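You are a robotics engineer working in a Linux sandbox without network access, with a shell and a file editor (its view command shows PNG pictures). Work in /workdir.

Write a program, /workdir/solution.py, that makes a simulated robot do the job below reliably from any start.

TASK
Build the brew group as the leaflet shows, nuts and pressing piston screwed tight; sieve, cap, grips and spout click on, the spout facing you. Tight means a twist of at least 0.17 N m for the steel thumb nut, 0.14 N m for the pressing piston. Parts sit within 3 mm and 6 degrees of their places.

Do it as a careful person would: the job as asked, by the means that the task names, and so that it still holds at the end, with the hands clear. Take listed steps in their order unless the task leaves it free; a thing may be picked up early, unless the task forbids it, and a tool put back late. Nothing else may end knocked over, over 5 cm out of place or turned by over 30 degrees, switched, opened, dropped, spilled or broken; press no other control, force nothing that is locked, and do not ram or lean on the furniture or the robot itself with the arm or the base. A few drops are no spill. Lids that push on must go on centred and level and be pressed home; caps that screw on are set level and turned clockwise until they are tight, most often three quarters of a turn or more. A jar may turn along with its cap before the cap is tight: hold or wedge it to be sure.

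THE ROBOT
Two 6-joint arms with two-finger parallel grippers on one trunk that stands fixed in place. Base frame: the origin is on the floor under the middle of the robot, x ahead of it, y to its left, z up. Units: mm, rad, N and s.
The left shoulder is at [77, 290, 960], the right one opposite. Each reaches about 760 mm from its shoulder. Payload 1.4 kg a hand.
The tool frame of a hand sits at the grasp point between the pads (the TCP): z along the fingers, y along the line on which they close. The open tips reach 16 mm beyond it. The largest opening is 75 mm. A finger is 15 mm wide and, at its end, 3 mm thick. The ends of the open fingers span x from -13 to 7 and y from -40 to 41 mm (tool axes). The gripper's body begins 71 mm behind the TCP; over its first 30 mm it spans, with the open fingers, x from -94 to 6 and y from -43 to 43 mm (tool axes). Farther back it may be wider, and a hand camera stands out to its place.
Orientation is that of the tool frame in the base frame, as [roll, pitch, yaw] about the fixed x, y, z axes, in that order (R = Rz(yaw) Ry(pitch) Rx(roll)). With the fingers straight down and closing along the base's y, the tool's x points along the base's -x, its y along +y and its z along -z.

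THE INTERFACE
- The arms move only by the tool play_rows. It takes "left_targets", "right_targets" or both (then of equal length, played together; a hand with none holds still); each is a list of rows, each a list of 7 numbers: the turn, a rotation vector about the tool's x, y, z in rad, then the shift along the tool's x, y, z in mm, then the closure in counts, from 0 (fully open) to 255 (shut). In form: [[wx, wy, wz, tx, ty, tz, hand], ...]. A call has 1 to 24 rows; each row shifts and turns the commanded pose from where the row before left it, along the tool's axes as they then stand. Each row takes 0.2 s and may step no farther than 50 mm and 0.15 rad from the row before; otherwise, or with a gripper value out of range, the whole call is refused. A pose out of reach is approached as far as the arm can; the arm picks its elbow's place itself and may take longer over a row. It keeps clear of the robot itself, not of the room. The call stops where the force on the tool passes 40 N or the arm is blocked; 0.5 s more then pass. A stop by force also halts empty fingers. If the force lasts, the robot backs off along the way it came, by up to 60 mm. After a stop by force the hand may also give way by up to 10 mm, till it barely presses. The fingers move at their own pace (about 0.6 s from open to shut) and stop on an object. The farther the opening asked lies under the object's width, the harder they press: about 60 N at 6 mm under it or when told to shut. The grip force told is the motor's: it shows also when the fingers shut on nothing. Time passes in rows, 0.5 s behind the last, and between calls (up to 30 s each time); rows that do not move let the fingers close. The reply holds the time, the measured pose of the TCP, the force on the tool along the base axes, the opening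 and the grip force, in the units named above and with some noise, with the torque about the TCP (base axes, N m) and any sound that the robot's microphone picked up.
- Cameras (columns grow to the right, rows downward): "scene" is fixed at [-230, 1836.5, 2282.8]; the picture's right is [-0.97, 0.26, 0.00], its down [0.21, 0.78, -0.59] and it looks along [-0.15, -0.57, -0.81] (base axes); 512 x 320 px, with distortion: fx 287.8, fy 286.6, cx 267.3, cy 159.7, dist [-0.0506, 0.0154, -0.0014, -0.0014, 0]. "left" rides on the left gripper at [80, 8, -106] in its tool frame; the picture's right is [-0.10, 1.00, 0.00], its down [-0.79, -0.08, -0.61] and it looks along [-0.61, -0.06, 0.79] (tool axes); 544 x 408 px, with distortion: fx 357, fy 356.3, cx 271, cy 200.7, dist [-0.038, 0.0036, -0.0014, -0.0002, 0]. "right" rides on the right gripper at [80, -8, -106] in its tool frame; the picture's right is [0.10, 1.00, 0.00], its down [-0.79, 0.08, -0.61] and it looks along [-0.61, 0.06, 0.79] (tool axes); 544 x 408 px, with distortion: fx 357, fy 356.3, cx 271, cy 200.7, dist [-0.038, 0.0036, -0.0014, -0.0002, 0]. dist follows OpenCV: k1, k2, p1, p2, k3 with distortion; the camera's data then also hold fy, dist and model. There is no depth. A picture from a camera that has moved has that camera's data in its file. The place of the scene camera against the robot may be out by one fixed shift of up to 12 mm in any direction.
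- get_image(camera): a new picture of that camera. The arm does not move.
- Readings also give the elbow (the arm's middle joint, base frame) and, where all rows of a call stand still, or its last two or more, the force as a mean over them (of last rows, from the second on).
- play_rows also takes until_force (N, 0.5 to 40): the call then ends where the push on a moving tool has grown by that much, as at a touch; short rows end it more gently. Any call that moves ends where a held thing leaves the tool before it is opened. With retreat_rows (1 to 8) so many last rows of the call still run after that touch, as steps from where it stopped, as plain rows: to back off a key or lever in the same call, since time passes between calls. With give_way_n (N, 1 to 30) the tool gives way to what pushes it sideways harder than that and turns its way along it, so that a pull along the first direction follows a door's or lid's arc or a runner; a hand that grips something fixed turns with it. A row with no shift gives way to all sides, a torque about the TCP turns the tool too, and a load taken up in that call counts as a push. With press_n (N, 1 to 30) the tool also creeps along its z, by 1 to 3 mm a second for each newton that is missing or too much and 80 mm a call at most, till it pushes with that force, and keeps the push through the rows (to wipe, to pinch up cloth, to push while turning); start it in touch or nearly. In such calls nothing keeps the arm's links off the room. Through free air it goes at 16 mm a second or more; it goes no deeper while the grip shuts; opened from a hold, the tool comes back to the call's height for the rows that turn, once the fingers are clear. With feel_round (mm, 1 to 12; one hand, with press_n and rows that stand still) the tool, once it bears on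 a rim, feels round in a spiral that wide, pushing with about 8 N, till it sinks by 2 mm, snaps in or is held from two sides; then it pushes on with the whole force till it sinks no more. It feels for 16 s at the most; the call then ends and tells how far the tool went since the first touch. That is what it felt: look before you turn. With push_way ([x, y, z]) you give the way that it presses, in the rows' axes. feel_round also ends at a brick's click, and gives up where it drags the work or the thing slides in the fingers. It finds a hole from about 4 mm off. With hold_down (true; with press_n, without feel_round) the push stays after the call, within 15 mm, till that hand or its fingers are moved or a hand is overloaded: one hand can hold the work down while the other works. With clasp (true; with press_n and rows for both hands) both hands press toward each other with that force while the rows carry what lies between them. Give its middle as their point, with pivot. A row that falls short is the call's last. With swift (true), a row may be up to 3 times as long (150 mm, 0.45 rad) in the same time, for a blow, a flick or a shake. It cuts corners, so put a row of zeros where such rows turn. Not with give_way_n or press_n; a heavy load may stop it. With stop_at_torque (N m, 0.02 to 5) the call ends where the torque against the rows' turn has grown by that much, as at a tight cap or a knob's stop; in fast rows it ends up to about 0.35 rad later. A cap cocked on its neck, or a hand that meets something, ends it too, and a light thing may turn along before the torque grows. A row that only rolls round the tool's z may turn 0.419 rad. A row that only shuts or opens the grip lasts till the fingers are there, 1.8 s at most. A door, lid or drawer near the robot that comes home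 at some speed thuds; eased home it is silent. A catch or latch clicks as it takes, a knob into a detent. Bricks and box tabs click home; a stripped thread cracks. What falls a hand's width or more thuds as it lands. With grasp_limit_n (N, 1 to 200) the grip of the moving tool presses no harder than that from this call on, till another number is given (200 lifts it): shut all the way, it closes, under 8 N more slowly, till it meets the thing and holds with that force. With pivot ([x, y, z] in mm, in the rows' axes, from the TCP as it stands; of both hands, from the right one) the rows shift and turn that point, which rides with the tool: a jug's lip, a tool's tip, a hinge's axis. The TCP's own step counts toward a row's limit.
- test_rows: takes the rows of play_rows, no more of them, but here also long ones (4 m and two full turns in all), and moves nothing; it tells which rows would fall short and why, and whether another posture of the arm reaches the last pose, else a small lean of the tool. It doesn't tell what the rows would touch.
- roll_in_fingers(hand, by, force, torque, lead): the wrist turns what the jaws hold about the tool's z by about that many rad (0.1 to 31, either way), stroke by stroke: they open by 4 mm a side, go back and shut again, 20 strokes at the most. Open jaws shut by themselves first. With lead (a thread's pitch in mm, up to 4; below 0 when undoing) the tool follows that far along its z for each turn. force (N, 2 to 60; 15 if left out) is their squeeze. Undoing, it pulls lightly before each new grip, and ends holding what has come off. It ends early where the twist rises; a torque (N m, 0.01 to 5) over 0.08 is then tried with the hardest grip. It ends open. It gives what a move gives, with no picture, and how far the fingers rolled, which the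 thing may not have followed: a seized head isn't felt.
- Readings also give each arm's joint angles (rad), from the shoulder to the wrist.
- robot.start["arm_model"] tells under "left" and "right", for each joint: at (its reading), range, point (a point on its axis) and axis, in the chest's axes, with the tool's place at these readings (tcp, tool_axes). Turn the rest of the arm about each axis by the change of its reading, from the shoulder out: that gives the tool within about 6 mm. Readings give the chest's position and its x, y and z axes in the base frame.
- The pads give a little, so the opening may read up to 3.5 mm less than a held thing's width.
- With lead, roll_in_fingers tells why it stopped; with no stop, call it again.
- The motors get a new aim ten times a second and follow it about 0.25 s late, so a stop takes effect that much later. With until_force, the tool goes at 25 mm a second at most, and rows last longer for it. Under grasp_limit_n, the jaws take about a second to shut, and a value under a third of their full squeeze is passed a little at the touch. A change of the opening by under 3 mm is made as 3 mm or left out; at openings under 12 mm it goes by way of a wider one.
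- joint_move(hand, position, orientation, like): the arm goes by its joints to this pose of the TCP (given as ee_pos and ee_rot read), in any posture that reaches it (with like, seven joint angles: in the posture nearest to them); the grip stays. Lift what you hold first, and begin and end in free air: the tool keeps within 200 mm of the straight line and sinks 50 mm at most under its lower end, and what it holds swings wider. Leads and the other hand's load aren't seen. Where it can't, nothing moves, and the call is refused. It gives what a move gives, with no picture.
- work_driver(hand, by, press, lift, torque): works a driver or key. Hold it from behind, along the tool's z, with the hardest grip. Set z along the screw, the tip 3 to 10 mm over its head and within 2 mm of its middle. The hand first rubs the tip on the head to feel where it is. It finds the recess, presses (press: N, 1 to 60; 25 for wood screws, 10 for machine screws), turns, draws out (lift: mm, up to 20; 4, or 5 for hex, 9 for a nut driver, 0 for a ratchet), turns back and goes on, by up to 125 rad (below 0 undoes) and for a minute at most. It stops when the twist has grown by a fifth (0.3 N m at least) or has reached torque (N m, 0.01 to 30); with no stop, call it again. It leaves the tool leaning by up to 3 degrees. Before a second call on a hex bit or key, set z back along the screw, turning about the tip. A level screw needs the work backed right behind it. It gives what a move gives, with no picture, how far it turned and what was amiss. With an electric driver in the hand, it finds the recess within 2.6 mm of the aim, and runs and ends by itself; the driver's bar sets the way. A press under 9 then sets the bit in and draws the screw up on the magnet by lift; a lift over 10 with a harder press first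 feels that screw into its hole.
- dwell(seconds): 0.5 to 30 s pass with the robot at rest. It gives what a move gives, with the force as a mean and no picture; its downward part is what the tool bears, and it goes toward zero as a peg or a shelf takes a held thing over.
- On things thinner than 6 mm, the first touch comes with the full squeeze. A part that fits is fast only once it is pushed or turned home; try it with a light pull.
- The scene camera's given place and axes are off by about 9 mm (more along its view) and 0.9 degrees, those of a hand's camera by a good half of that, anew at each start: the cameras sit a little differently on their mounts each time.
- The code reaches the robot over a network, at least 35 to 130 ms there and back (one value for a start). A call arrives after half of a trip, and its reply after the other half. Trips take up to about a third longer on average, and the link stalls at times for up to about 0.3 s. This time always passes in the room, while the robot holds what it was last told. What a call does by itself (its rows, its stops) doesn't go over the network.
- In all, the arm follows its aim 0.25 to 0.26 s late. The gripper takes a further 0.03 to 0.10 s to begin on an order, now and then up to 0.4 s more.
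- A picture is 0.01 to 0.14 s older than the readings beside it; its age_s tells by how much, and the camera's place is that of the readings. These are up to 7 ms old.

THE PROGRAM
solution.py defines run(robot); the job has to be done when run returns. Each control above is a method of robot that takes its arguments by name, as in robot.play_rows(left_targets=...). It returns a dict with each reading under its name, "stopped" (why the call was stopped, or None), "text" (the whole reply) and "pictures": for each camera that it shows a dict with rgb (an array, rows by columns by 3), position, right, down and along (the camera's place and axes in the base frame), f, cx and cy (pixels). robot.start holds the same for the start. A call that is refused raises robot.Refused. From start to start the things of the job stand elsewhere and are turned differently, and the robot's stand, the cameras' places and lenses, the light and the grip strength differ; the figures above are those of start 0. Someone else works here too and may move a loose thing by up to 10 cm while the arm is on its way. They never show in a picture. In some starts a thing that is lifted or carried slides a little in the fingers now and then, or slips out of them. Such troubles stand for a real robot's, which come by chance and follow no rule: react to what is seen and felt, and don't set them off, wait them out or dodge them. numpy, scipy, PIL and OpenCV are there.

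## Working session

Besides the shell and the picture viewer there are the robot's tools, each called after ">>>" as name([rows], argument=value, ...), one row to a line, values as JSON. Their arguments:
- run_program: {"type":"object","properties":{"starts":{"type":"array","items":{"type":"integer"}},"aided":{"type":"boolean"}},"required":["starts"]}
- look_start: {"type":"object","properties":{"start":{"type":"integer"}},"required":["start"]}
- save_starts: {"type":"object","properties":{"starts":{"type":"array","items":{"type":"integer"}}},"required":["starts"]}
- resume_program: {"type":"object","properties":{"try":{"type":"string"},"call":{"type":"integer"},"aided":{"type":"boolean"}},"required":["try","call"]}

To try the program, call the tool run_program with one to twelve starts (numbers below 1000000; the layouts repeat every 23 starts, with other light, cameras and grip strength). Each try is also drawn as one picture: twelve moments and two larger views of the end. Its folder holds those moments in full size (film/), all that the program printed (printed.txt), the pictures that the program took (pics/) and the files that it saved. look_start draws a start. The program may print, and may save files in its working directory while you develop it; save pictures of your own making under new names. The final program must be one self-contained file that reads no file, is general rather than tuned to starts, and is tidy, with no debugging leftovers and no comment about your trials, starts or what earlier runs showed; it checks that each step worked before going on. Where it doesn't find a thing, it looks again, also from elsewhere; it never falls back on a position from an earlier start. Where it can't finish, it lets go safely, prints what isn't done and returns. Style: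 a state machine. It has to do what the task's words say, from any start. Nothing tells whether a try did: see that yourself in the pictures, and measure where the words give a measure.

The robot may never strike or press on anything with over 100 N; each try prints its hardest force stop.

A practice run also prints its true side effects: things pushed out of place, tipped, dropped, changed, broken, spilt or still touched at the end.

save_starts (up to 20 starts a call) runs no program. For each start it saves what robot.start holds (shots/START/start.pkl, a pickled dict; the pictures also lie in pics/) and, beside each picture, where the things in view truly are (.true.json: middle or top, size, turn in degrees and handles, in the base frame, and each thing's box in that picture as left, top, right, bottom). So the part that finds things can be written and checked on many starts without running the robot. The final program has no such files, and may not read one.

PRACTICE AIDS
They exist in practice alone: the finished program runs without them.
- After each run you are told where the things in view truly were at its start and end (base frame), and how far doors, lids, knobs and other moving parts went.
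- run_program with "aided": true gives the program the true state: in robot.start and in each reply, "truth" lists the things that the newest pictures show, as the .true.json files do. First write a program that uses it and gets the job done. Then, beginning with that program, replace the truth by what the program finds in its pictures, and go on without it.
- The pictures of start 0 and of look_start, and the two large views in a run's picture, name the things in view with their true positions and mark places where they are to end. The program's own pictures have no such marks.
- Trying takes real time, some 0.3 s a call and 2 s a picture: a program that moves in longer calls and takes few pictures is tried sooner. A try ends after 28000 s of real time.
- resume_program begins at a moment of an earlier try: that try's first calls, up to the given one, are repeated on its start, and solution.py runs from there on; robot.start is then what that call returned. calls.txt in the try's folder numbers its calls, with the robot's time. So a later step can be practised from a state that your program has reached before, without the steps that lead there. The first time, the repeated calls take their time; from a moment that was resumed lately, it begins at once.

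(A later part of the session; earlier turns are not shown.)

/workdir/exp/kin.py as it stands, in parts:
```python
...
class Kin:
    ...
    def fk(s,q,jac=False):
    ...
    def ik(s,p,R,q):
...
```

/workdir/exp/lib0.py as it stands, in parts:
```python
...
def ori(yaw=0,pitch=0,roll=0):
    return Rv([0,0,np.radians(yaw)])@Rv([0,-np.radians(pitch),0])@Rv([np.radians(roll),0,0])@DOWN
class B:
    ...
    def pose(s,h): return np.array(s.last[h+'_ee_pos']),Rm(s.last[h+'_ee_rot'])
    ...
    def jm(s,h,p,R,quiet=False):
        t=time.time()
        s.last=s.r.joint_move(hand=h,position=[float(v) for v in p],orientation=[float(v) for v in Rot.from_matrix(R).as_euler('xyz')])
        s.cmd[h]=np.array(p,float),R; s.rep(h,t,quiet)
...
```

```bash
cd /workdir; cat $(ls -d runs/* | tail -1)/printed.txt | head -74 | cut -c1-150
```

```text
l [400. 100. 930.] err [ 2.8 -1.5  1.7] [-1.  -1.4 -1.5] dq [ -1. -15.  15. -30.  -5. -27.] None [-1.7, 0.2, -0.8] 1.99 []
l [400. 100. 930.] err [-1.9  0.   2.7] [-0.5 -0.3 -0.8] dq [  1. -15.  14.  -8.  -5. -13.] None [-3.1, 1.8, -0.5] 0.93 []
l [400. 100. 930.] err [-1.7  0.   2.8] [-0.5 -0.4 -0.7] dq [  1. -15.  14.  -8.  -5. -13.] None [-3.0, 0.9, -0.5] 1.45 []
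l [402. 100. 930.] err [-2.3 -0.2  3.7] [-0.6 -0.5 -0.7] dq [  2. -21.  19.  -9.  -5. -10.] None [-4.0, 1.8, -0.5] 1.18 []
l [404. 100. 930.] err [-2.4 -1.4  3.9] [-0.6 -0.5 -0.7] dq [  4. -20.  15. -10.  -5.  -8.] None [-3.0, 0.4, -0.9] 0.54 []
l [406. 100. 930.] err [-2.7 -1.8  4. ] [-0.6 -0.5 -0.7] dq [  6. -22.  18.  -8.  -5.  -6.] None [-4.3, 0.5, -1.5] 0.69 []
l [408. 100. 930.] err [-3.3 -1.4  4.4] [-0.6 -0.6 -0.5] dq [  4. -24.  20. -10.  -5.  -4.] None [-3.2, 1.1, -0.8] 0.51 []
l [410. 100. 930.] err [-2.1 -2.6  4.8] [-0.6 -0.7 -0.5] dq [  6. -19.  11.  -6.  -5.  -2.] None [-2.8, 1.5, -1.6] 0.6 []
l [408. 100. 930.] err [-0.5 -2.4  4.8] [-0.6 -0.6 -0.5] dq [  4. -10.  -4.  -0.  -5.  -4.] None [-0.8, -0.3, 0.2] 0.48 []
l [406. 100. 930.] err [ 0.7 -2.2  4. ] [-0.5 -0.4 -0.5] dq [  2.  -3. -13.   6.  -5.  -6.] None [0.9, -0.5, 0.4] 0.48 []
l [404. 100. 930.] err [-0.1 -1.   1.1] [-0.2  0.2 -0.5] dq [ -0.   6. -14.   9.  -5.  -8.] None [2.6, -1.1, 0.2] 1.11 []
l [402. 100. 930.] err [-0.2 -0.3 -1.6] [-0.   0.7 -0.6] dq [ -0.  15. -14.  10.  -5. -10.] None [1.7, -1.2, 0.9] 0.54 []
l [400. 100. 930.] err [ 0.2 -0.2 -4.1] [ 0.2  1.  -0.6] dq [ -1.  21. -16.  10.  -5. -12.] None [3.3, -0.3, 1.2] 0.56 []
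l [398. 100. 930.] err [ 0.4  0.4 -7.3] [ 0.4  1.4 -0.6] dq [ -3.  30. -16.  11.  -5. -14.] None [2.6, -1.2, 0.1] 0.53 []
l [396. 100. 930.] err [ 0.2  1.  -7.4] [ 0.4  1.4 -0.5] dq [ -3.  30. -13.  10.  -5. -12.] None [3.4, -1.6, -0.2] 0.51 []
l [394. 100. 930.] err [ 0.5  1.8 -6.8] [ 0.4  1.4 -0.5] dq [ -5.  29. -15.  12.  -5. -14.] None [4.7, -2.5, 0.3] 0.55 []
l [394. 102. 930.] err [-0.5  0.6 -7.4] [ 0.5  1.5 -0.4] dq [ -1.  29. -12.  10.  -5. -10.] None [3.5, -1.8, 0.5] 0.56 []
l [394. 104. 930.] err [-0.2 -0.8 -8.1] [ 0.4  1.4 -0.3] dq [ -1.  31. -15.   8.  -5.  -6.] None [2.7, -2.8, 0.9] 1.16 []
l [394. 106. 930.] err [-0.8 -1.4 -7.6] [ 0.4  1.4 -0.2] dq [  1.  30. -12.   9.  -5.  -2.] None [3.4, -1.1, 1.0] 0.46 []
l [394. 108. 930.] err [-1.3 -2.6 -7.6] [ 0.4  1.4 -0.2] dq [  5.  30. -14.   8.  -5.   3.] None [2.3, -1.9, 0.5] 0.65 []
l [394. 110. 930.] err [-1.6 -3.  -7.8] [ 0.4  1.4 -0. ] dq [  7.  29. -13.   7.  -5.   5.] None [2.9, -1.4, 0.2] 0.62 []
l [394. 108. 930.] err [-1.6 -1.2 -7.8] [ 0.4  1.4 -0. ] dq [ 3. 25. -6.  4. -5.  3.] None [3.2, -1.0, 0.8] 0.63 []
l [394. 106. 930.] err [-2.5 -0.1 -7.5] [ 0.4  1.4 -0.1] dq [ 0. 21.  1.  2. -5. -2.] None [1.6, -0.8, -0.6] 0.54 []
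l [394. 104. 930.] err [-2.6  1.3 -7.5] [ 0.4  1.4 -0.2] dq [-3. 17.  7.  1. -5. -6.] None [2.3, -0.8, -0.8] 0.73 []
l [394. 102. 930.] err [-2.7  3.  -7.4] [ 0.4  1.4 -0.3] dq [ -5.  13.  13.  -1.  -5. -10.] None [-0.5, 0.6, -1.6] 1.33 []
l [394. 100. 930.] err [-2.7  3.7 -7. ] [ 0.4  1.3 -0.4] dq [ -5.   8.  18.  -4.  -5. -14.] None [-1.1, 0.8, -0.4] 0.71 []
l [394.  98. 930.] err [-2.8  3.8 -6.3] [ 0.3  1.1 -0.4] dq [ -6.   4.  22.  -7.  -5. -15.] None [-2.5, 1.2, -0.6] 0.53 []
l [394.  96. 930.] err [-1.6  3.4 -4.4] [ 0.1  0.7 -0.4] dq [ -6.   1.  20.  -9.  -5. -13.] None [-2.0, 0.3, -2.0] 0.52 []
l [394.  94. 930.] err [-0.7  3.1 -2.6] [-0.1  0.3 -0.5] dq [ -7.  -3.  17. -10.  -5. -16.] None [-1.7, 2.2, -0.4] 0.49 []
l [394.  94. 932.] err [-0.1  2.7 -2.3] [-0.2  0.2 -0.4] dq [ -7.  -3.  17.  -9.  -5. -14.] None [-1.1, 1.8, -1.7] 0.54 []
l [394.  94. 934.] err [-1.3  2.5 -3. ] [-0.1  0.4 -0.4] dq [ -5.  -3.  19. -10.  -5. -12.] None [-1.4, 1.2, -1.3] 0.64 []
l [394.  94. 936.] err [-1.5  2.6 -3.5] [-0.1  0.4 -0.4] dq [ -5.  -3.  22. -11.  -5. -12.] None [-2.3, 1.3, -0.9] 1.19 []
l [394.  94. 938.] err [-1.2  2.8 -3.3] [-0.1  0.4 -0.4] dq [ -5.  -4.  21. -11.  -5. -12.] None [-2.1, 1.3, -1.0] 0.6 []
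l [394.  94. 940.] err [-1.6  2.8 -3.6] [ 0.   0.5 -0.4] dq [ -5.  -4.  23. -12.  -5. -12.] None [-1.9, 0.3, -1.1] 0.6 []
l [394.  94. 938.] err [-0.9  2.6 -0.6] [-0.1  0.4 -0.4] dq [ -5.  -4.   9.  -0.  -5. -12.] None [-0.4, 0.3, 0.0] 0.59 []
l [394.  94. 936.] err [-0.8  2.5  1.3] [-0.1  0.3 -0.4] dq [ -5.  -3.   1.   6.  -5. -12.] None [-0.8, 0.5, 0.4] 0.57 []
l [394.  94. 934.] err [-0.3  1.9  3. ] [-0.2  0.1 -0.4] dq [ -5.  -3.  -5.  11.  -5. -12.] None [1.2, -0.3, 0.1] 0.59 []
l [394.  94. 932.] err [1.3 0.9 4.8] [-0.4 -0.2 -0.4] dq [ -5.  -3. -13.  10.  -5. -12.] None [1.4, -0.6, 1.9] 0.5 []
l [394.  94. 930.] err [2.2 0.5 6.3] [-0.5 -0.4 -0.4] dq [ -5.  -3. -21.  14.  -5. -12.] None [0.5, 0.0, 0.7] 1.21 []
l [394.  94. 928.] err [1.1 1.1 4.7] [-0.4 -0.2 -0.4] dq [ -5.  -3. -13.  12.  -5. -12.] None [1.2, 0.2, 1.3] 0.52 []
l [394.  94. 926.] err [0.9 1.4 4.3] [-0.4 -0.1 -0.4] dq [ -5.  -3. -11.   9.  -5. -12.] None [1.1, 0.1, 1.0] 0.62 []
l [394.  94. 924.] err [1.4 0.9 5.2] [-0.4 -0.3 -0.4] dq [ -5.  -4. -14.   9.  -5. -12.] None [0.5, -0.1, 0.5] 0.51 []
l [394.  94. 924.] err [0.1 0.4 4.8] [-1.  -0.4 -0.3] dq [ -5. -18.   9.  -6. -13. -12.] None [-2.7, 1.8, -0.9] 0.58 []
l [394.  94. 924.] err [-0.7  1.3  3.5] [-1.1 -0.3 -0.3] dq [ -7. -21.  19. -13. -14. -13.] None [-3.4, 2.5, -1.0] 0.58 []
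l [394.  94. 924.] err [-0.8  1.   4.3] [-1.1 -0.2 -0.3] dq [ -8. -19.  15.  -8. -16. -12.] None [-2.8, 2.1, -1.3] 0.6 []
l [394.  94. 924.] err [-1.1  1.   4.4] [-1.1 -0.4 -0.5] dq [ -5. -24.  21. -14. -13. -15.] None [-3.4, 2.5, -0.7] 1.22 []
l [394.  94. 924.] err [0.3 1.5 3.7] [ 0.3 -0.3 -0.1] dq [-1. -5. -8. 10.  7. -2.] None [-0.5, 0.6, -0.6] 0.69 []
l [394.  94. 924.] err [ 0.2 -0.8  0.9] [ 0.8 -0.  -0. ] dq [  7.  10. -23.  17.  12.   7.] None [2.3, -0.9, 0.2] 0.55 []
l [394.  94. 924.] err [-0.6 -0.3 -5.4] [1.2 0.8 0.5] dq [  5.  24. -16.  15.  10.  14.] None [3.1, -1.7, 0.2] 0.61 []
l [394.  94. 924.] err [-0.4 -0.5 -8.7] [1.7 1.  0.3] dq [  9.  34. -18.  13.  17.  12.] None [4.1, -2.5, 0.1] 0.66 []
l [394.  94. 924.] err [-1.7  0.1 -7.3] [1.3 1.  0.5] dq [ 6. 24. -8. 10. 12. 13.] None [3.6, -1.1, 0.8] 0.66 []
l [394.  94. 924.] err [-0.6  0.3 -8.4] [1.4 1.1 0.4] dq [  4.  28. -11.  10.  14.  12.] None [3.5, -1.7, 0.7] 0.5 []
l [394.  94. 924.] err [-1.6 -0.3 -4.7] [0.9 0.1 0.2] dq [ 6.  5. 11. -5. 13. 10.] None [-1.9, 0.8, -0.9] 1.2 []
l [394.  94. 924.] err [-1.5 -0.1  2.2] [ 0.2 -0.9  0.2] dq [  4. -19.  19. -12.  11.   9.] None [-3.2, 1.8, -0.4] 0.68 []
l [394.  94. 924.] err [-1.7 -0.4  3.1] [ 0.2 -1.2  0.3] dq [  7. -27.  29. -20.  12.  12.] None [-3.5, 1.1, -0.7] 0.56 []
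l [394.  94. 924.] err [-0.5 -0.6  3.2] [ 0.2 -1.2  0.2] dq [  5. -20.  17. -14.  12.  10.] None [-3.7, 1.4, -0.8] 0.56 []
l [394.  94. 924.] err [ 0.3 -1.2  2. ] [-0.   0.1  0.2] dq [  1.   6. -16.  13.   0.   5.] None [3.0, -0.6, 1.0] 0.53 []
l [394.  94. 924.] err [-1.8 -0.6 -7.9] [0.4 1.8 0.1] dq [ -1.  31. -11.  14.  -8.   0.] None [3.9, -1.9, -0.4] 0.51 []
l [394.  94. 924.] err [-1.3  0.8 -6.7] [0.4 1.7 0. ] dq [ -2.  27. -14.  16.  -6.  -2.] None [3.8, -2.6, -0.3] 0.51 []
l [394.  94. 924.] err [-0.7  1.5 -6.5] [ 0.1  1.6 -0.1] dq [ -6.  25. -11.  11. -11.  -7.] None [3.2, -1.6, 0.5] 1.06 []
l [394.  94. 924.] err [-2.   1.  -6.9] [ 0.5  1.7 -0.5] dq [ -3.  25. -10.  14.  -8. -10.] None [2.9, -0.7, 0.3] 0.49 []
l [394.  94. 924.] err [-0.6  1.2 -6.7] [ 0.2  1.8 -0.3] dq [ -6.  29. -15.  17. -13. -10.] None [3.8, -2.2, 0.5] 0.63 []
l [394.  94. 924.] err [ 0.   0.9 -6.8] [ 0.4  1.4 -0.7] dq [ -4.  29. -14.  12.  -6. -16.] None [1.7, -1.7, 0.8] 0.51 []
l [394.  94. 924.] err [-0.5  0.4 -6.9] [ 0.3  1.3 -0.7] dq [ -3.  25.  -9.   7.  -8. -15.] None [3.8, -1.6, 0.4] 0.64 []
l [394.  94. 924.] err [-0.2  0.4 -7.1] [ 0.4  1.3 -0.8] dq [ -1.  28. -12.   7.  -3. -14.] None [2.8, -1.0, -0.5] 0.53 []
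l [394.  94. 924.] err [ 0.  -0.3 -7.3] [ 0.4  1.3 -0.8] dq [ -2.  31. -16.  10.  -6. -14.] None [2.7, -1.9, 1.0] 0.52 []
l [394.  94. 924.] err [-0.5 -0.3 -7.8] [0.4 1.2 0.7] dq [-1. 24. -5.  2. -5. 10.] None [3.1, -0.8, -0.3] 1.19 []
l [394.  94. 924.] err [-0.3  0.2 -7.5] [0.3 1.2 1.1] dq [-3. 21.  0.  0. -3. 16.] None [1.0, -1.0, 0.2] 0.6 []
l [394.  94. 924.] err [-0.7  1.5 -7.9] [0.5 1.1 0.8] dq [-4. 18.  3. -2. -1. 10.] None [0.2, 0.9, -0.1] 0.53 []
l [394.  94. 924.] err [-0.8  1.7 -7.7] [0.5 1.1 1.1] dq [-6. 15.  7. -3.  1. 14.] None [-1.4, 0.0, -0.7] 0.54 []
l [394.  94. 924.] err [-0.8  3.1 -7.6] [0.6 1.  1.1] dq [-6. 12. 12. -5.  2. 12.] None [0.4, 1.1, -0.5] 0.53 []
l [394.  94. 924.] err [-1.3  3.  -7.7] [0.7 0.9 1. ] dq [-6.  9. 16. -7.  4. 12.] None [-1.7, 1.1, -0.8] 0.57 []
l [400. 100. 930.] err [ 1.8 -4.3  4.3] [-1.6 -1.5 -1. ] dq [  2. -22.  14. -28. -12. -15.] None [-2.0, 1.9, -1.3] 0.66 []
time: 60.1
```

```bash
cd /workdir; cat >> exp/lib0.py <<'E'
    def playq(s,Q,**kw):
        args={}
        for h,qs in Q.items():
            p0,R0=s.cmd[h]; rows=[]
            for q in qs:
                p,R=s.kin[h].fk(q)
                rows.append([*map(float,Rot.from_matrix(R0.T@R).as_rotvec()),*map(float,R0.T@(p-p0)),s.grip[h]]); p0,R0=p,R
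            s.cmd[h]=p0,R0; args[h+'_targets']=rows
        s.last=s.r.play_rows(**args,**kw)
    def qf(s,h):
        q=s.q(h); p,R=s.pose(h); p0,R0,J,_,_=s.kin[h].fk(q,True)
        A=np.vstack([J[:3]/0.06,J[3:]/0.0004,np.eye(7)/0.0003]); b=np.r_[(p-p0)/0.06,Rot.from_matrix(R@R0.T).as_rotvec()/0.0004,np.zeros(7)]
        return q+np.linalg.lstsq(A,b,rcond=None)[0]
E
cat > solution.py <<'E'
import sys; sys.path.insert(0,'/workdir/exp')
from lib0 import *
def run(robot):
    t0=time.time()
    b=B(robot); H=('left','right')
    b.jm('left',[360,150,900],ori(0,10),True); b.jm('right',[400,-200,900],ori(0,10),True)
    qc={h:b.kin[h].ik(*b.cmd[h],b.q(h))[0] for h in H}
    m=np.array([1,1,0,1,1,1,1.]); L=[]
    def step(tag,ds):
        b.playq({h:[qc[h]+m*d/1000 for d in ds] for h in H})
        for h in H: qc[h]=qc[h]+m*ds[-1]/1000
        L.append((tag,b.last['time'],{h:(qc[h].copy(),b.qf(h),b.last[h+'_contact_force'],b.last[h+'_ft_torque']) for h in H}))
    step('a',[20,40,60])
    for i in range(16): step('s',[2])
    step('a',[-20,-40,-60])
    for i in range(16): step('s',[-2])
    for sg in (1,-1):
        step('a',[sg*30,sg*60])
        for n in (1,1,2,2,4,4,8,8): step(f'r{n}',list(sg*np.arange(1,n+1)*20/n))
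    pickle.dump((L,robot.start['arm_model']),open('L.pkl','wb'))
    print(t0,time.time()-t0)
E
```

```text
(no output)
```

>>> run_program(starts=[1,2,3,4])

```text
start 1: the program ran to its end; ended at 53 s after 54 calls; force stops 0; side effects: none; picture: runs/005_start1/film.png
truly, at the start (base frame, mm): brew group base middle [570.0, 60.0, 810.0], turned -83.0 degrees; ejector piston middle [414.0, 240.0, 770.0], turned 176.0 degrees; locking pin middle [346.0, 317.0, 755.0], turned 102.0 degrees; piston ring middle [369.0, 368.0, 758.0], turned -91.0 degrees; brew cylinder middle [488.0, 246.0, 770.0], turned 91.0 degrees; long spring middle [459.0, 362.0, 777.0], turned -91.0 degrees; side frame middle [564.0, 356.0, 801.0], turned -91.0 degrees; long spring middle [460.0, 422.0, 777.0], turned -91.0 degrees; side frame middle [563.0, 266.0, 801.0], turned -91.0 degrees; head plate middle [626.0, -251.0, 759.0], turned -103.0 degrees; valve plunger middle [516.0, -364.0, 763.0], turned 3.0 degrees; coffee sieve middle [370.0, 438.0, 758.0], turned -91.0 degrees; steel thumb nut middle [535.0, -172.0, 755.0], turned -14.0 degrees; steel thumb nut middle [557.0, -112.0, 755.0], turned -163.0 degrees; pressing piston middle [509.0, -309.0, 778.0], turned -23.0 degrees; valve cap middle [401.0, -51.0, 752.0], turned 144.0 degrees
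truly, at the end (base frame, mm): brew group base middle [570.0, 60.0, 810.0], turned -83.0 degrees; ejector piston middle [414.0, 240.0, 770.0], turned 176.0 degrees; locking pin middle [346.0, 317.0, 755.0], turned 102.0 degrees; piston ring middle [369.0, 368.0, 758.0], turned -91.0 degrees; brew cylinder middle [488.0, 246.0, 770.0], turned 91.0 degrees; long spring middle [459.0, 362.0, 777.0], turned -91.0 degrees; side frame middle [564.0, 356.0, 801.0], turned -91.0 degrees; long spring middle [460.0, 422.0, 777.0], turned -91.0 degrees; side frame middle [563.0, 266.0, 801.0], turned -91.0 degrees; head plate middle [626.0, -251.0, 759.0], turned -103.0 degrees; valve plunger middle [516.0, -364.0, 763.0], turned 3.0 degrees; coffee sieve middle [370.0, 438.0, 758.0], turned -91.0 degrees; steel thumb nut middle [535.0, -172.0, 755.0], turned -14.0 degrees; steel thumb nut middle [557.0, -112.0, 755.0], turned -163.0 degrees; pressing piston middle [509.0, -309.0, 778.0], turned -23.0 degrees; valve cap middle [401.0, -51.0, 752.0], turned 144.0 degrees
1798101830.2112348 44.97422385215759

start 2: the program ran to its end; ended at 55 s after 54 calls; force stops 0; side effects: none; picture: runs/005_start2/film.png
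truly, at the start (base frame, mm): brew group base middle [544.0, 133.0, 810.0], turned -7.0 degrees; ejector piston middle [560.0, 503.0, 770.0], turned -165.0 degrees; locking pin middle [369.0, 316.0, 755.0], turned -50.0 degrees; piston ring middle [385.0, 390.0, 758.0], turned -85.0 degrees; brew cylinder middle [486.0, 277.0, 770.0], turned 84.0 degrees; side frame middle [580.0, 395.0, 801.0], turned -85.0 degrees; long spring middle [470.0, 452.0, 777.0], turned -85.0 degrees; side frame middle [587.0, 306.0, 801.0], turned -85.0 degrees; head plate middle [587.0, -111.0, 763.0], turned -72.0 degrees; valve plunger middle [435.0, -83.0, 763.0], turned -96.0 degrees; coffee sieve middle [379.0, 460.0, 758.0], turned -85.0 degrees; steel thumb nut middle [483.0, -115.0, 755.0], turned 86.0 degrees; steel thumb nut middle [494.0, -173.0, 755.0], turned 72.0 degrees; pressing piston middle [491.0, -224.0, 778.0], turned -96.0 degrees; valve cap middle [359.0, -128.0, 760.0], turned -119.0 degrees; coffee spout middle [353.0, -276.0, 757.0], turned 66.0 degrees
truly, at the end (base frame, mm): brew group base middle [544.0, 133.0, 810.0], turned -7.0 degrees; ejector piston middle [560.0, 503.0, 770.0], turned -165.0 degrees; locking pin middle [369.0, 316.0, 755.0], turned -50.0 degrees; piston ring middle [385.0, 390.0, 758.0], turned -85.0 degrees; brew cylinder middle [486.0, 277.0, 770.0], turned 84.0 degrees; side frame middle [580.0, 395.0, 801.0], turned -85.0 degrees; long spring middle [470.0, 452.0, 777.0], turned -85.0 degrees; side frame middle [587.0, 306.0, 801.0], turned -85.0 degrees; head plate middle [587.0, -111.0, 763.0], turned -72.0 degrees; valve plunger middle [435.0, -83.0, 763.0], turned -96.0 degrees; coffee sieve middle [379.0, 460.0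, 758.0], turned -85.0 degrees; steel thumb nut middle [483.0, -115.0, 755.0], turned 86.0 degrees; steel thumb nut middle [494.0, -173.0, 755.0], turned 72.0 degrees; pressing piston middle [491.0, -224.0, 778.0], turned -96.0 degrees; valve cap middle [359.0, -128.0, 760.0], turned -119.0 degrees; coffee spout middle [353.0, -276.0, 757.0], turned 66.0 degrees
1798101830.1941998 45.564144134521484

start 3: the program ran to its end; ended at 57 s after 54 calls; force stops 0; side effects: none; picture: runs/005_start3/film.png
truly, at the start (base frame, mm): brew group base middle [511.0, 91.0, 810.0], turned -168.0 degrees; ejector piston middle [334.0, 336.0, 762.0], turned 108.0 degrees; locking pin middle [513.0, 503.0, 755.0], turned 63.0 degrees; piston ring middle [386.0, 405.0, 758.0], turned -90.0 degrees; brew cylinder middle [495.0, 274.0, 770.0], turned -95.0 degrees; long spring middle [476.0, 400.0, 777.0], turned -90.0 degrees; side frame middle [581.0, 395.0, 801.0], turned -90.0 degrees; long spring middle [476.0, 460.0, 777.0], turned -90.0 degrees; side frame middle [581.0, 305.0, 801.0], turned -90.0 degrees; head plate middle [609.0, -97.0, 761.0], turned -31.0 degrees; valve plunger middle [384.0, -181.0, 763.0], turned -20.0 degrees; coffee sieve middle [386.0, 475.0, 758.0], turned -90.0 degrees; steel thumb nut middle [471.0, -66.0, 755.0], turned -19.0 degrees; steel thumb nut middle [501.0, -125.0, 755.0], turned -89.0 degrees; valve cap middle [385.0, -233.0, 760.0], turned -75.0 degrees; coffee spout middle [372.0, -22.0, 746.0], turned -179.0 degrees
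truly, at the end (base frame, mm): brew group base middle [511.0, 91.0, 810.0], turned -168.0 degrees; ejector piston middle [334.0, 336.0, 762.0], turned 108.0 degrees; locking pin middle [513.0, 503.0, 755.0], turned 63.0 degrees; piston ring middle [386.0, 405.0, 758.0], turned -90.0 degrees; brew cylinder middle [495.0, 274.0, 770.0], turned -95.0 degrees; long spring middle [476.0, 400.0, 777.0], turned -90.0 degrees; side frame middle [581.0, 395.0, 801.0], turned -90.0 degrees; long spring middle [476.0, 460.0, 777.0], turned -90.0 degrees; side frame middle [581.0, 305.0, 801.0], turned -90.0 degrees; head plate middle [609.0, -97.0, 761.0], turned -31.0 degrees; valve plunger middle [384.0, -181.0, 763.0], turned -20.0 degrees; coffee sieve middle [386.0, 475.0, 758.0], turned -90.0 degrees; steel thumb nut middle [471.0, -66.0, 755.0], turned -19.0 degrees; steel thumb nut middle [501.0, -125.0, 755.0], turned -89.0 degrees; pressing piston middle [534.0, -266.0, 778.0], turned -128.0 degrees; valve cap middle [385.0, -233.0, 760.0], turned -75.0 degrees
1798101830.895811 48.956626892089844

start 4: the program ran to its end; ended at 57 s after 54 calls; force stops 0; side effects: none; picture: runs/005_start4/film.png
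truly, at the start (base frame, mm): brew group base middle [500.0, 126.0, 810.0], turned 166.0 degrees; ejector piston middle [336.0, 258.0, 770.0], turned 15.0 degrees; locking pin middle [381.0, 345.0, 755.0], turned -92.0 degrees; piston ring middle [373.0, 410.0, 758.0], turned -92.0 degrees; brew cylinder middle [484.0, 310.0, 770.0], turned -78.0 degrees; long spring middle [463.0, 402.0, 777.0], turned -92.0 degrees; side frame middle [567.0, 394.0, 801.0], turned -92.0 degrees; long spring middle [464.0, 462.0, 777.0], turned -92.0 degrees; side frame middle [565.0, 304.0, 801.0], turned -92.0 degrees; head plate middle [583.0, -81.0, 761.0], turned 178.0 degrees; valve plunger middle [406.0, -239.0, 763.0], turned 42.0 degrees; coffee sieve middle [375.0, 480.0, 758.0], turned -92.0 degrees; steel thumb nut middle [481.0, -109.0, 755.0], turned -90.0 degrees; steel thumb nut middle [494.0, -170.0, 755.0], turned 0.0 degrees; valve cap middle [432.0, -184.0, 760.0], turned 27.0 degrees; release grip middle [363.0, -199.0, 755.0], turned 11.0 degrees
truly, at the end (base frame, mm): brew group base middle [500.0, 126.0, 810.0], turned 166.0 degrees; ejector piston middle [336.0, 258.0, 770.0], turned 15.0 degrees; locking pin middle [381.0, 345.0, 755.0], turned -92.0 degrees; piston ring middle [373.0, 410.0, 758.0], turned -92.0 degrees; brew cylinder middle [484.0, 310.0, 770.0], turned -78.0 degrees; long spring middle [463.0, 402.0, 777.0], turned -92.0 degrees; side frame middle [567.0, 394.0, 801.0], turned -92.0 degrees; long spring middle [464.0, 462.0, 777.0], turned -92.0 degrees; head plate middle [583.0, -81.0, 761.0], turned 178.0 degrees; valve plunger middle [406.0, -239.0, 763.0], turned 42.0 degrees; coffee sieve middle [375.0, 480.0, 758.0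], turned -92.0 degrees; steel thumb nut middle [481.0, -109.0, 755.0], turned -90.0 degrees; steel thumb nut middle [494.0, -170.0, 755.0], turned 0.0 degrees; pressing piston middle [571.0, -270.0, 778.0], turned -109.0 degrees; valve cap middle [432.0, -184.0, 760.0], turned 27.0 degrees; coffee spout middle [500.0, -296.0, 757.0], turned -87.0 degrees
1798101830.2109365 48.411537647247314
```

```bash
cd /workdir; ls runs; python3 - <<'E'
import sys,glob; sys.path.insert(0,'/workdir/exp')
from lib0 import *
fs=sorted(glob.glob('runs/*/L.pkl'))
Ls=[pickle.load(open(f,'rb')) for f in fs]
J=[0,1,3,4,5,6]
for i in range(len(Ls[0][0])):
    print('%-3s'%Ls[0][0][i][0],' | '.join(' '.join('%5.1f'%v for v in ((L[i][2][h][0]-L[i][2][h][1])*1000)[J]) for L,h in ((Ls[0][0],'left'),(Ls[0][0],'right'),(Ls[1][0],'left'))))
for L,am in Ls:
  for h in ('left','right'):
    k=Kin(am[h]); D=[];T=[]
    for tag,t,d in L:
        qc,q,F,M=d[h]; Jm=k.fk(q,True)[2]
        T.append(Jm.T@np.r_[np.array(F)/1000,M]); D.append(qc-q)
    D=np.array(D);T=np.array(T)
    print(h,np.array([np.polyfit(D[:,j],T[:,j],1) for j in J]).T.round(2).tolist(), (D[3:17].mean(0)*1000)[J].round(), (D[22:34].mean(0)*1000)[J].round())
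E
```

```text
002_start1
003_start0
004_start1
005_start1
005_start2
005_start3
005_start4
a     5.8  12.5  12.1  10.2  14.5  12.6 |   6.1  14.2  12.6   9.2  14.8  15.1 |   4.1  14.3   9.7  12.5  14.6  15.5
s     4.8  14.6  12.2   7.5  11.8  10.7 |   6.4  15.1  14.5   6.0  13.1   9.8 |   4.3  16.7  10.0  11.5  10.9   7.2
s     6.7  16.6   6.9   9.1  13.5  13.4 |   7.9  17.4   4.2   9.4  14.4  11.7 |   5.9  11.8  11.4   8.4  13.2   8.9
s     7.6  15.5   8.7   7.2  13.2   9.9 |   7.6  19.2   6.2   9.9  14.4  14.2 |   8.0  13.5  10.6   9.6  15.2  10.9
s     5.8  13.2   9.1   5.8  11.1   8.5 |   8.4  20.8   8.5  11.6  13.9  10.3 |   9.7  15.5  12.4  11.2  15.4  12.7
s     7.4  13.0  10.2   6.2  12.4  10.7 |   8.7  18.0  10.1   9.2  16.3  12.5 |   6.4  15.1   5.9   9.9  12.1  13.1
s     7.3  14.1   7.1   8.3  14.5  12.5 |   7.2  14.3   9.3   4.6  11.1  13.2 |   6.8  16.0   6.1  10.8  10.6   6.7
s     6.1  14.9   6.6   7.6  11.4  12.7 |   6.9  16.7   7.6   6.9  12.8  13.1 |   6.3  16.4   8.3  10.4  12.6   8.6
s     4.8  14.6   8.0   8.5   9.0  12.9 |   8.3  18.5   9.4   7.8  13.0   8.2 |   8.0  18.3   8.2  12.1  12.4  10.4
s     6.1  15.2  10.1   7.3  11.4   9.9 |   9.1  13.7  11.0   7.3  14.0   9.7 |   8.0  19.2   7.0  13.3  13.4  10.7
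s     8.2  17.3  11.9   9.1  13.4  11.9 |   7.8  16.7   8.4   8.6  14.1  11.9 |   7.1  18.6   9.2  12.6  14.7  11.1
s     2.7  18.7   6.7  11.2   9.0  11.8 |   7.3  18.0   7.7   9.1  14.5  13.7 |   8.5  14.1  10.5   7.3  13.6  11.0
s     4.9  20.6   6.4  11.2  10.6  10.5 |   8.1  20.1   5.5  11.3  14.1  10.6 |   7.2  15.1  12.4   5.4  15.0  12.9
s     3.3  16.1   8.8   9.8   7.5  11.0 |   7.7  18.4   7.2   8.4  14.6  13.2 |   1.7  12.4  13.1   5.2  10.1   9.7
s     4.9  15.7  10.3   7.7   9.4   9.7 |   8.9  20.3   9.0  10.4  16.7  14.9 |   3.0  12.7  11.0   6.6  10.6   7.2
s     4.7  14.6  12.8   7.0  11.2  11.2 |   6.5  15.9  11.4   8.2  13.5  15.0 |   5.5  13.5  12.2   8.8  13.0   6.7
s     3.6  11.7  11.2   5.1   7.4   6.3 |   8.1  17.4   7.8   9.6  15.2  11.9 |   6.8  15.7   9.9   8.6  14.7   8.5
a    -4.2 -22.2  -7.0 -12.7 -10.5 -13.6 |  -6.7 -23.4  -6.5 -15.2 -13.1 -10.7 |  -7.8 -21.0  -9.3 -13.6 -13.4 -18.1
s    -5.4 -23.1  -7.8 -11.2  -8.1 -10.2 |  -6.7 -24.7  -7.6 -16.3 -13.5 -11.2 |  -9.6 -22.1 -11.0 -14.2 -11.0 -12.8
s    -7.0 -25.0  -8.6 -12.7  -8.7  -8.8 |  -8.4 -26.8  -6.6 -17.3 -14.1 -12.0 |  -9.6 -21.0 -12.2 -10.0 -10.1 -15.5
s    -6.9 -19.4  -9.7  -6.2  -7.7 -12.4 |  -4.0 -25.1  -8.4 -17.4 -10.6 -12.2 | -11.3 -22.6 -10.9 -11.5 -11.1 -17.3
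s    -6.8 -21.1 -11.9  -6.8  -9.1 -14.4 |  -6.0 -26.7  -8.5 -18.7 -10.8 -10.0 |  -9.2 -25.0  -8.9 -13.4  -9.7 -11.7
s    -8.5 -22.5 -12.8  -8.8  -9.2 -13.5 |  -7.6 -23.3  -9.9 -13.3 -12.7 -10.8 | -11.3 -21.0 -11.1 -11.4 -11.9 -13.6
s    -9.5 -24.5  -3.0 -11.1 -11.2 -13.7 |  -6.9 -25.2 -11.4 -15.3 -14.8 -11.2 |  -6.6 -23.3 -10.8 -13.7 -10.2 -14.1
s    -9.7 -22.5  -5.8  -9.6 -13.1 -13.6 |  -6.4 -20.3  -8.3 -12.2 -11.6  -9.7 |  -8.4 -20.6 -12.6 -12.4 -12.2 -14.6
s   -11.4 -24.7  -6.6 -11.1 -13.9 -14.3 |  -5.8 -20.2 -10.7 -10.9 -10.8  -6.7 |  -8.5 -20.1 -14.3  -9.5 -10.5 -11.1
s    -5.2 -22.4  -8.2 -10.1  -9.4 -14.3 |  -6.3 -21.6 -10.7 -10.5 -12.0 -10.2 | -10.4 -21.8 -15.2 -10.1 -11.1 -11.0
s    -6.5 -20.2 -10.6 -10.2  -9.4 -12.7 |  -8.1 -23.4 -12.3 -12.6 -14.1 -12.1 |  -7.5 -20.8 -13.9 -10.5  -9.9 -12.8
s    -9.1 -22.4  -7.6 -12.5  -9.3 -13.4 |  -8.8 -25.4 -11.6 -15.3 -14.0  -8.9 |  -9.2 -21.4 -12.4 -12.0 -11.1 -14.4
s    -8.8 -23.5  -7.7 -14.5  -9.5 -11.4 |  -8.3 -24.3 -12.9 -13.4 -14.8 -11.4 | -11.0 -23.4  -7.5 -13.8 -13.3 -14.1
s    -9.7 -22.1  -9.4 -10.6 -11.3 -11.7 |  -8.7 -24.1 -11.6 -14.5 -15.2 -11.1 |  -8.8 -24.9  -8.9 -15.8  -9.8 -14.5
s    -9.3 -24.6  -5.5 -12.3 -11.8 -13.8 |  -8.9 -22.0 -12.0 -11.6 -15.0  -9.4 | -11.2 -19.8 -11.4 -15.1 -12.4 -13.3
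s    -9.9 -26.7  -7.2 -14.5 -10.6 -13.9 |  -8.9 -23.5 -11.0 -12.7 -15.3 -10.9 |  -8.2 -17.6 -11.5 -14.9  -9.1 -15.2
s   -11.8 -24.8  -9.0 -13.4 -12.1 -12.8 |  -7.0 -25.2 -11.3 -14.5 -13.9  -8.0 |  -9.7 -19.6  -7.0 -15.3 -11.0 -11.8
a     2.4  18.0   4.4  14.2  16.8  14.6 |   4.0  13.7  16.2   6.1  16.4  14.7 |   4.2  15.2   9.2  11.6  18.1  15.7
r1    3.6  15.4  10.7   6.9   9.8   8.2 |   5.4  14.9  14.5   4.4  14.2   9.1 |   5.5  21.0   5.1  11.0  13.3   7.8
r1    2.8  16.0   8.6   7.6  14.8  12.5 |   5.3  20.9   7.1  12.0  15.5  14.5 |   5.8  16.4   8.0   9.6  12.9   7.8
r2   -0.1  20.6   5.8  10.7  12.2  10.1 |   3.7  17.7  11.5   9.9  11.9  10.4 |   5.8  15.6  12.1   7.0  16.4  10.6
r2   -0.5  16.7  11.2   7.8  10.7   7.3 |   8.2  21.9   8.9   9.3  17.9  14.3 |   4.3  14.8   9.4  10.0  15.0   8.1
r4    0.1  20.7   8.1  10.3  12.8   7.6 |   6.9  19.5   7.4  12.8  15.5   9.4 |   5.0  17.5   8.9  12.0  16.0  10.5
r4    6.0  14.3  14.5   6.3  16.1  11.9 |   7.5  16.6  11.7  12.3  14.3  14.3 |   2.1  15.9   6.9  12.5  13.7   6.0
r8    5.2  14.9  10.5  10.6  14.8  11.0 |   6.8  20.0   7.9  12.8  13.4  13.6 |   2.7  11.3  11.8  10.1  14.5   8.7
r8    4.1  17.1   7.7  10.8  12.8   8.9 |   7.5  22.1   2.8  16.6  13.2  13.1 |   3.6  10.8  10.5   7.7  13.1   6.2
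a    -9.0 -15.1  -8.9 -15.9 -14.4 -18.3 |  -6.9 -16.2 -12.7 -16.9 -21.0 -16.1 |  -9.4  -8.8 -17.4 -12.0 -18.3 -19.3
r1   -8.4 -24.2  -6.1 -16.2 -10.0 -19.4 |  -6.2 -20.4 -10.9 -14.3 -17.2 -15.3 |  -8.2 -17.5 -15.2 -11.1 -15.5 -18.2
r1   -7.9 -20.1  -8.4 -17.4 -11.1 -18.3 |  -6.7 -19.6  -9.7 -15.7 -16.2 -14.1 |  -9.2 -18.0 -13.0 -11.8 -12.7 -13.4
r2   -7.6 -23.9  -8.1 -15.8 -10.2 -17.3 |  -8.8 -26.1  -9.1 -16.1 -17.1 -15.6 |  -8.7 -15.4 -19.6  -9.0 -12.0 -12.6
r2   -7.1 -22.3 -12.0 -12.0 -10.8 -16.8 |  -5.8 -21.5  -9.2 -15.5 -14.6 -14.4 | -11.6 -15.4 -20.3  -6.8 -16.7 -13.8
r4   -7.5 -23.9  -8.7 -12.6  -8.0 -10.5 |  -8.4 -19.0 -14.6 -10.5 -13.7  -9.2 | -10.6 -16.8 -18.5  -7.5 -15.2 -11.6
r4   -6.5 -22.1 -15.7 -10.1  -7.7 -10.4 |  -5.7 -22.7 -16.1 -13.4 -12.5  -9.9 | -10.5 -17.7 -18.5  -8.5 -13.2 -11.3
r8   -7.7 -21.6 -12.3 -11.1  -9.5  -9.9 |  -2.9 -25.4 -12.1 -15.3 -11.1 -10.9 |  -9.2 -20.7 -13.1 -14.0 -13.4 -10.2
r8   -4.9 -24.4  -8.8 -15.6  -5.0  -7.5 |  -8.2 -23.1 -13.1 -14.1 -14.5 -12.1 |  -9.3 -22.9 -14.0 -13.2 -12.4 -11.2
left [[-13.32, -14.26, -10.09, 10.22, 4.35, -3.74], [-0.01, -0.02, 0.02, 0.01, -0.01, -0.0]] [ 6. 15.  9.  8. 11. 11.] [ -9. -23.  -8. -12. -11. -13.]
right [[-8.51, -13.89, -12.79, 5.29, 1.13, -3.06], [0.03, 0.01, 0.0, 0.0, -0.02, 0.01]] [ 8. 18.  9.  9. 14. 12.] [ -8. -23. -11. -13. -14. -10.]
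left [[-15.07, -14.04, -11.5, 1.93, 3.75, -3.64], [-0.02, 0.04, 0.06, 0.02, -0.01, -0.01]] [ 7. 15. 10.  9. 13. 10.] [ -9. -21. -11. -13. -11. -13.]
right [[-10.63, -12.06, -8.44, 7.97, 2.13, -3.79], [0.05, 0.04, 0.01, -0.01, -0.03, 0.01]] [ 7. 20.  5. 11. 12. 11.] [ -5. -22. -12. -12.  -9.  -8.]
left [[-12.04, -11.78, -15.54, 3.15, 4.32, -3.52], [-0.03, -0.03, 0.01, 0.01, 0.0, -0.01]] [ 6. 16. 10. 11. 12.  9.] [-11. -23.  -7. -14. -11. -14.]
right [[-12.98, -10.11, -10.97, 6.76, 3.37, -3.08], [0.02, 0.02, -0.01, -0.01, -0.01, 0.01]] [ 7. 19.  8.  7.  9. 11.] [ -4. -24. -11. -10.  -8.  -7.]
left [[-15.31, -13.01, -8.08, 9.31, 4.64, -4.62], [-0.02, 0.03, 0.03, 0.0, -0.01, -0.0]] [ 6. 15.  9.  7. 12. 10.] [-11. -23. -10. -13. -12. -13.]
right [[-13.97, -13.49, -14.19, 3.69, 3.26, -4.1], [0.05, 0.03, 0.04, 0.01, -0.03, 0.01]] [ 7. 17. 10.  7. 10. 11.] [ -6. -24. -12. -12. -10.  -8.]
```

```bash
cd /workdir; python3 - <<'E'
import pickle,numpy as np,cv2
ims=[]
for s in range(20):
    d=pickle.load(open(f'shots/{s}/start.pkl','rb'))
    o=[]
    for c in ('left','right'):
        p=d['pictures'][c]; g=cv2.cvtColor(p['rgb'],cv2.COLOR_RGB2GRAY).astype(np.float32)
        def gm(g): return np.hypot(cv2.Sobel(g,-1,1,0,ksize=1),cv2.Sobel(g,-1,0,1,ksize=1))
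        a=np.percentile(gm(g),99.7)/np.percentile(gm(cv2.GaussianBlur(g,(0,0),2)),99.7)
        n=np.median(abs(g-cv2.GaussianBlur(g,(0,0),1.5)))*1.48
        from scipy.spatial.transform import Rotation as Rot
        R=Rot.from_euler('xyz',d[c+'_ee_rot']).as_matrix()
        o.append(f"{c[0]} sh{a:.2f} n{n:.1f} f{p['f']} {p['cx']} {p['cy']} k{p['dist'][0]} {(R.T@(p['position']-d[c+'_ee_pos'])).round(1)} {(R.T@p['along']).round(3)}")
    print(s,*o)
    if s>=8: ims.append(np.hstack([d['pictures'][c]['rgb'][::-1,::-1] for c in ('left','right')]))
im=np.vstack([np.hstack(ims[i:i+2]) for i in range(0,12,2)])
cv2.imwrite('pics/a.png',cv2.resize(im[...,::-1],None,fx=0.75,fy=0.75,interpolation=cv2.INTER_AREA))
E
```

```text
0 l sh2.05 n1.3 f357.0 271.0 200.7 k-0.038 [  80.3    8.  -106.7] [-0.609 -0.058  0.791] r sh2.01 n1.1 f357.0 271.0 200.7 k-0.038 [  79.5   -7.6 -106.3] [-0.608  0.061  0.791]
1 l sh2.13 n2.5 f357.0 271.0 200.7 k-0.038 [  79.4    6.7 -107.1] [-0.609 -0.06   0.791] r sh2.80 n1.4 f357.0 271.0 200.7 k-0.038 [  79.8   -8.1 -105.9] [-0.608  0.06   0.791]
2 l sh2.82 n1.1 f357.0 271.0 200.7 k-0.038 [  79.9    7.1 -107.1] [-0.61  -0.061  0.79 ] r sh1.95 n2.6 f357.0 271.0 200.7 k-0.038 [  79.9   -7.8 -106.3] [-0.61   0.059  0.79 ]
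3 l sh2.52 n1.4 f357.0 271.0 200.7 k-0.038 [  80.1    8.6 -106.9] [-0.609 -0.061  0.791] r sh2.52 n2.7 f357.0 271.0 200.7 k-0.038 [  79.7   -7.2 -105.9] [-0.609  0.057  0.791]
4 l sh1.86 n2.3 f357.0 271.0 200.7 k-0.038 [  80.6    7.4 -107.1] [-0.608 -0.06   0.791] r sh1.88 n1.6 f357.0 271.0 200.7 k-0.038 [  79.9   -7.6 -106.1] [-0.608  0.06   0.792]
5 l sh2.13 n1.4 f357.0 271.0 200.7 k-0.038 [  80.4    7.7 -106.6] [-0.611 -0.059  0.79 ] r sh2.54 n1.4 f357.0 271.0 200.7 k-0.038 [  79.8   -7.5 -106.5] [-0.61  0.06  0.79]
6 l sh1.97 n1.1 f357.0 271.0 200.7 k-0.038 [  80.1    7.5 -107.1] [-0.608 -0.059  0.791] r sh2.81 n2.1 f357.0 271.0 200.7 k-0.038 [  79.5   -7.9 -106.3] [-0.608  0.06   0.791]
7 l sh1.81 n2.3 f357.0 271.0 200.7 k-0.038 [  78.9    8.  -106.9] [-0.609 -0.061  0.791] r sh2.79 n1.5 f357.0 271.0 200.7 k-0.038 [  79.2   -7.9 -106.3] [-0.609  0.058  0.791]
8 l sh2.22 n1.3 f357.0 271.0 200.7 k-0.038 [  79.     8.4 -106.7] [-0.607 -0.06   0.792] r sh2.19 n1.2 f357.0 271.0 200.7 k-0.038 [  79.2   -7.7 -105.9] [-0.608  0.06   0.791]
9 l sh2.69 n1.4 f357.0 271.0 200.7 k-0.038 [  79.4    6.9 -106.9] [-0.609 -0.061  0.791] r sh2.38 n1.3 f357.0 271.0 200.7 k-0.038 [  79.8   -8.3 -106.1] [-0.608  0.058  0.792]
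10 l sh2.04 n1.3 f357.0 271.0 200.7 k-0.038 [  80.2    7.8 -106.9] [-0.61  -0.061  0.79 ] r sh2.34 n1.1 f357.0 271.0 200.7 k-0.038 [  79.7   -7.6 -106. ] [-0.61  0.06  0.79]
11 l sh2.88 n1.5 f357.0 271.0 200.7 k-0.038 [  80.5    7.1 -107.1] [-0.61 -0.06  0.79] r sh2.47 n1.7 f357.0 271.0 200.7 k-0.038 [  80.2   -7.6 -106.1] [-0.609  0.06   0.791]
12 l sh2.97 n1.2 f357.0 271.0 200.7 k-0.038 [  80.     7.1 -107.3] [-0.611 -0.06   0.79 ] r sh2.09 n2.3 f357.0 271.0 200.7 k-0.038 [  79.8   -8.1 -106.1] [-0.611  0.06   0.79 ]
13 l sh2.75 n1.9 f357.0 271.0 200.7 k-0.038 [  79.4    8.7 -107. ] [-0.609 -0.061  0.79 ] r sh2.30 n2.0 f357.0 271.0 200.7 k-0.038 [  79.1   -7.4 -106.1] [-0.61   0.059  0.79 ]
14 l sh3.03 n1.3 f357.0 271.0 200.7 k-0.038 [  78.8    7.7 -106.9] [-0.609 -0.058  0.791] r sh2.39 n1.8 f357.0 271.0 200.7 k-0.038 [  79.5   -8.  -106.1] [-0.609  0.062  0.791]
15 l sh2.30 n2.4 f357.0 271.0 200.7 k-0.038 [  78.5    7.3 -106.8] [-0.608 -0.06   0.791] r sh2.21 n1.7 f357.0 271.0 200.7 k-0.038 [  79.    -8.1 -106. ] [-0.609  0.06   0.791]
16 l sh2.26 n2.0 f357.0 271.0 200.7 k-0.038 [  79.     8.2 -107. ] [-0.608 -0.059  0.791] r sh1.95 n1.9 f357.0 271.0 200.7 k-0.038 [  78.8   -7.7 -106.2] [-0.608  0.06   0.791]
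17 l sh2.38 n1.5 f357.0 271.0 200.7 k-0.038 [  78.6    7.5 -106.8] [-0.61  -0.061  0.79 ] r sh2.47 n1.5 f357.0 271.0 200.7 k-0.038 [  79.8   -8.1 -105.8] [-0.609  0.058  0.791]
18 l sh1.91 n1.1 f357.0 271.0 200.7 k-0.038 [  78.5    8.1 -106.9] [-0.61  -0.059  0.79 ] r sh2.71 n1.1 f357.0 271.0 200.7 k-0.038 [  79.4   -7.8 -106.1] [-0.61   0.061  0.79 ]
19 l sh1.85 n1.2 f357.0 271.0 200.7 k-0.038 [  78.9    8.6 -106.9] [-0.609 -0.06   0.791] r sh2.60 n1.3 f357.0 271.0 200.7 k-0.038 [  79.1   -7.6 -106.1] [-0.61  0.06  0.79]
```

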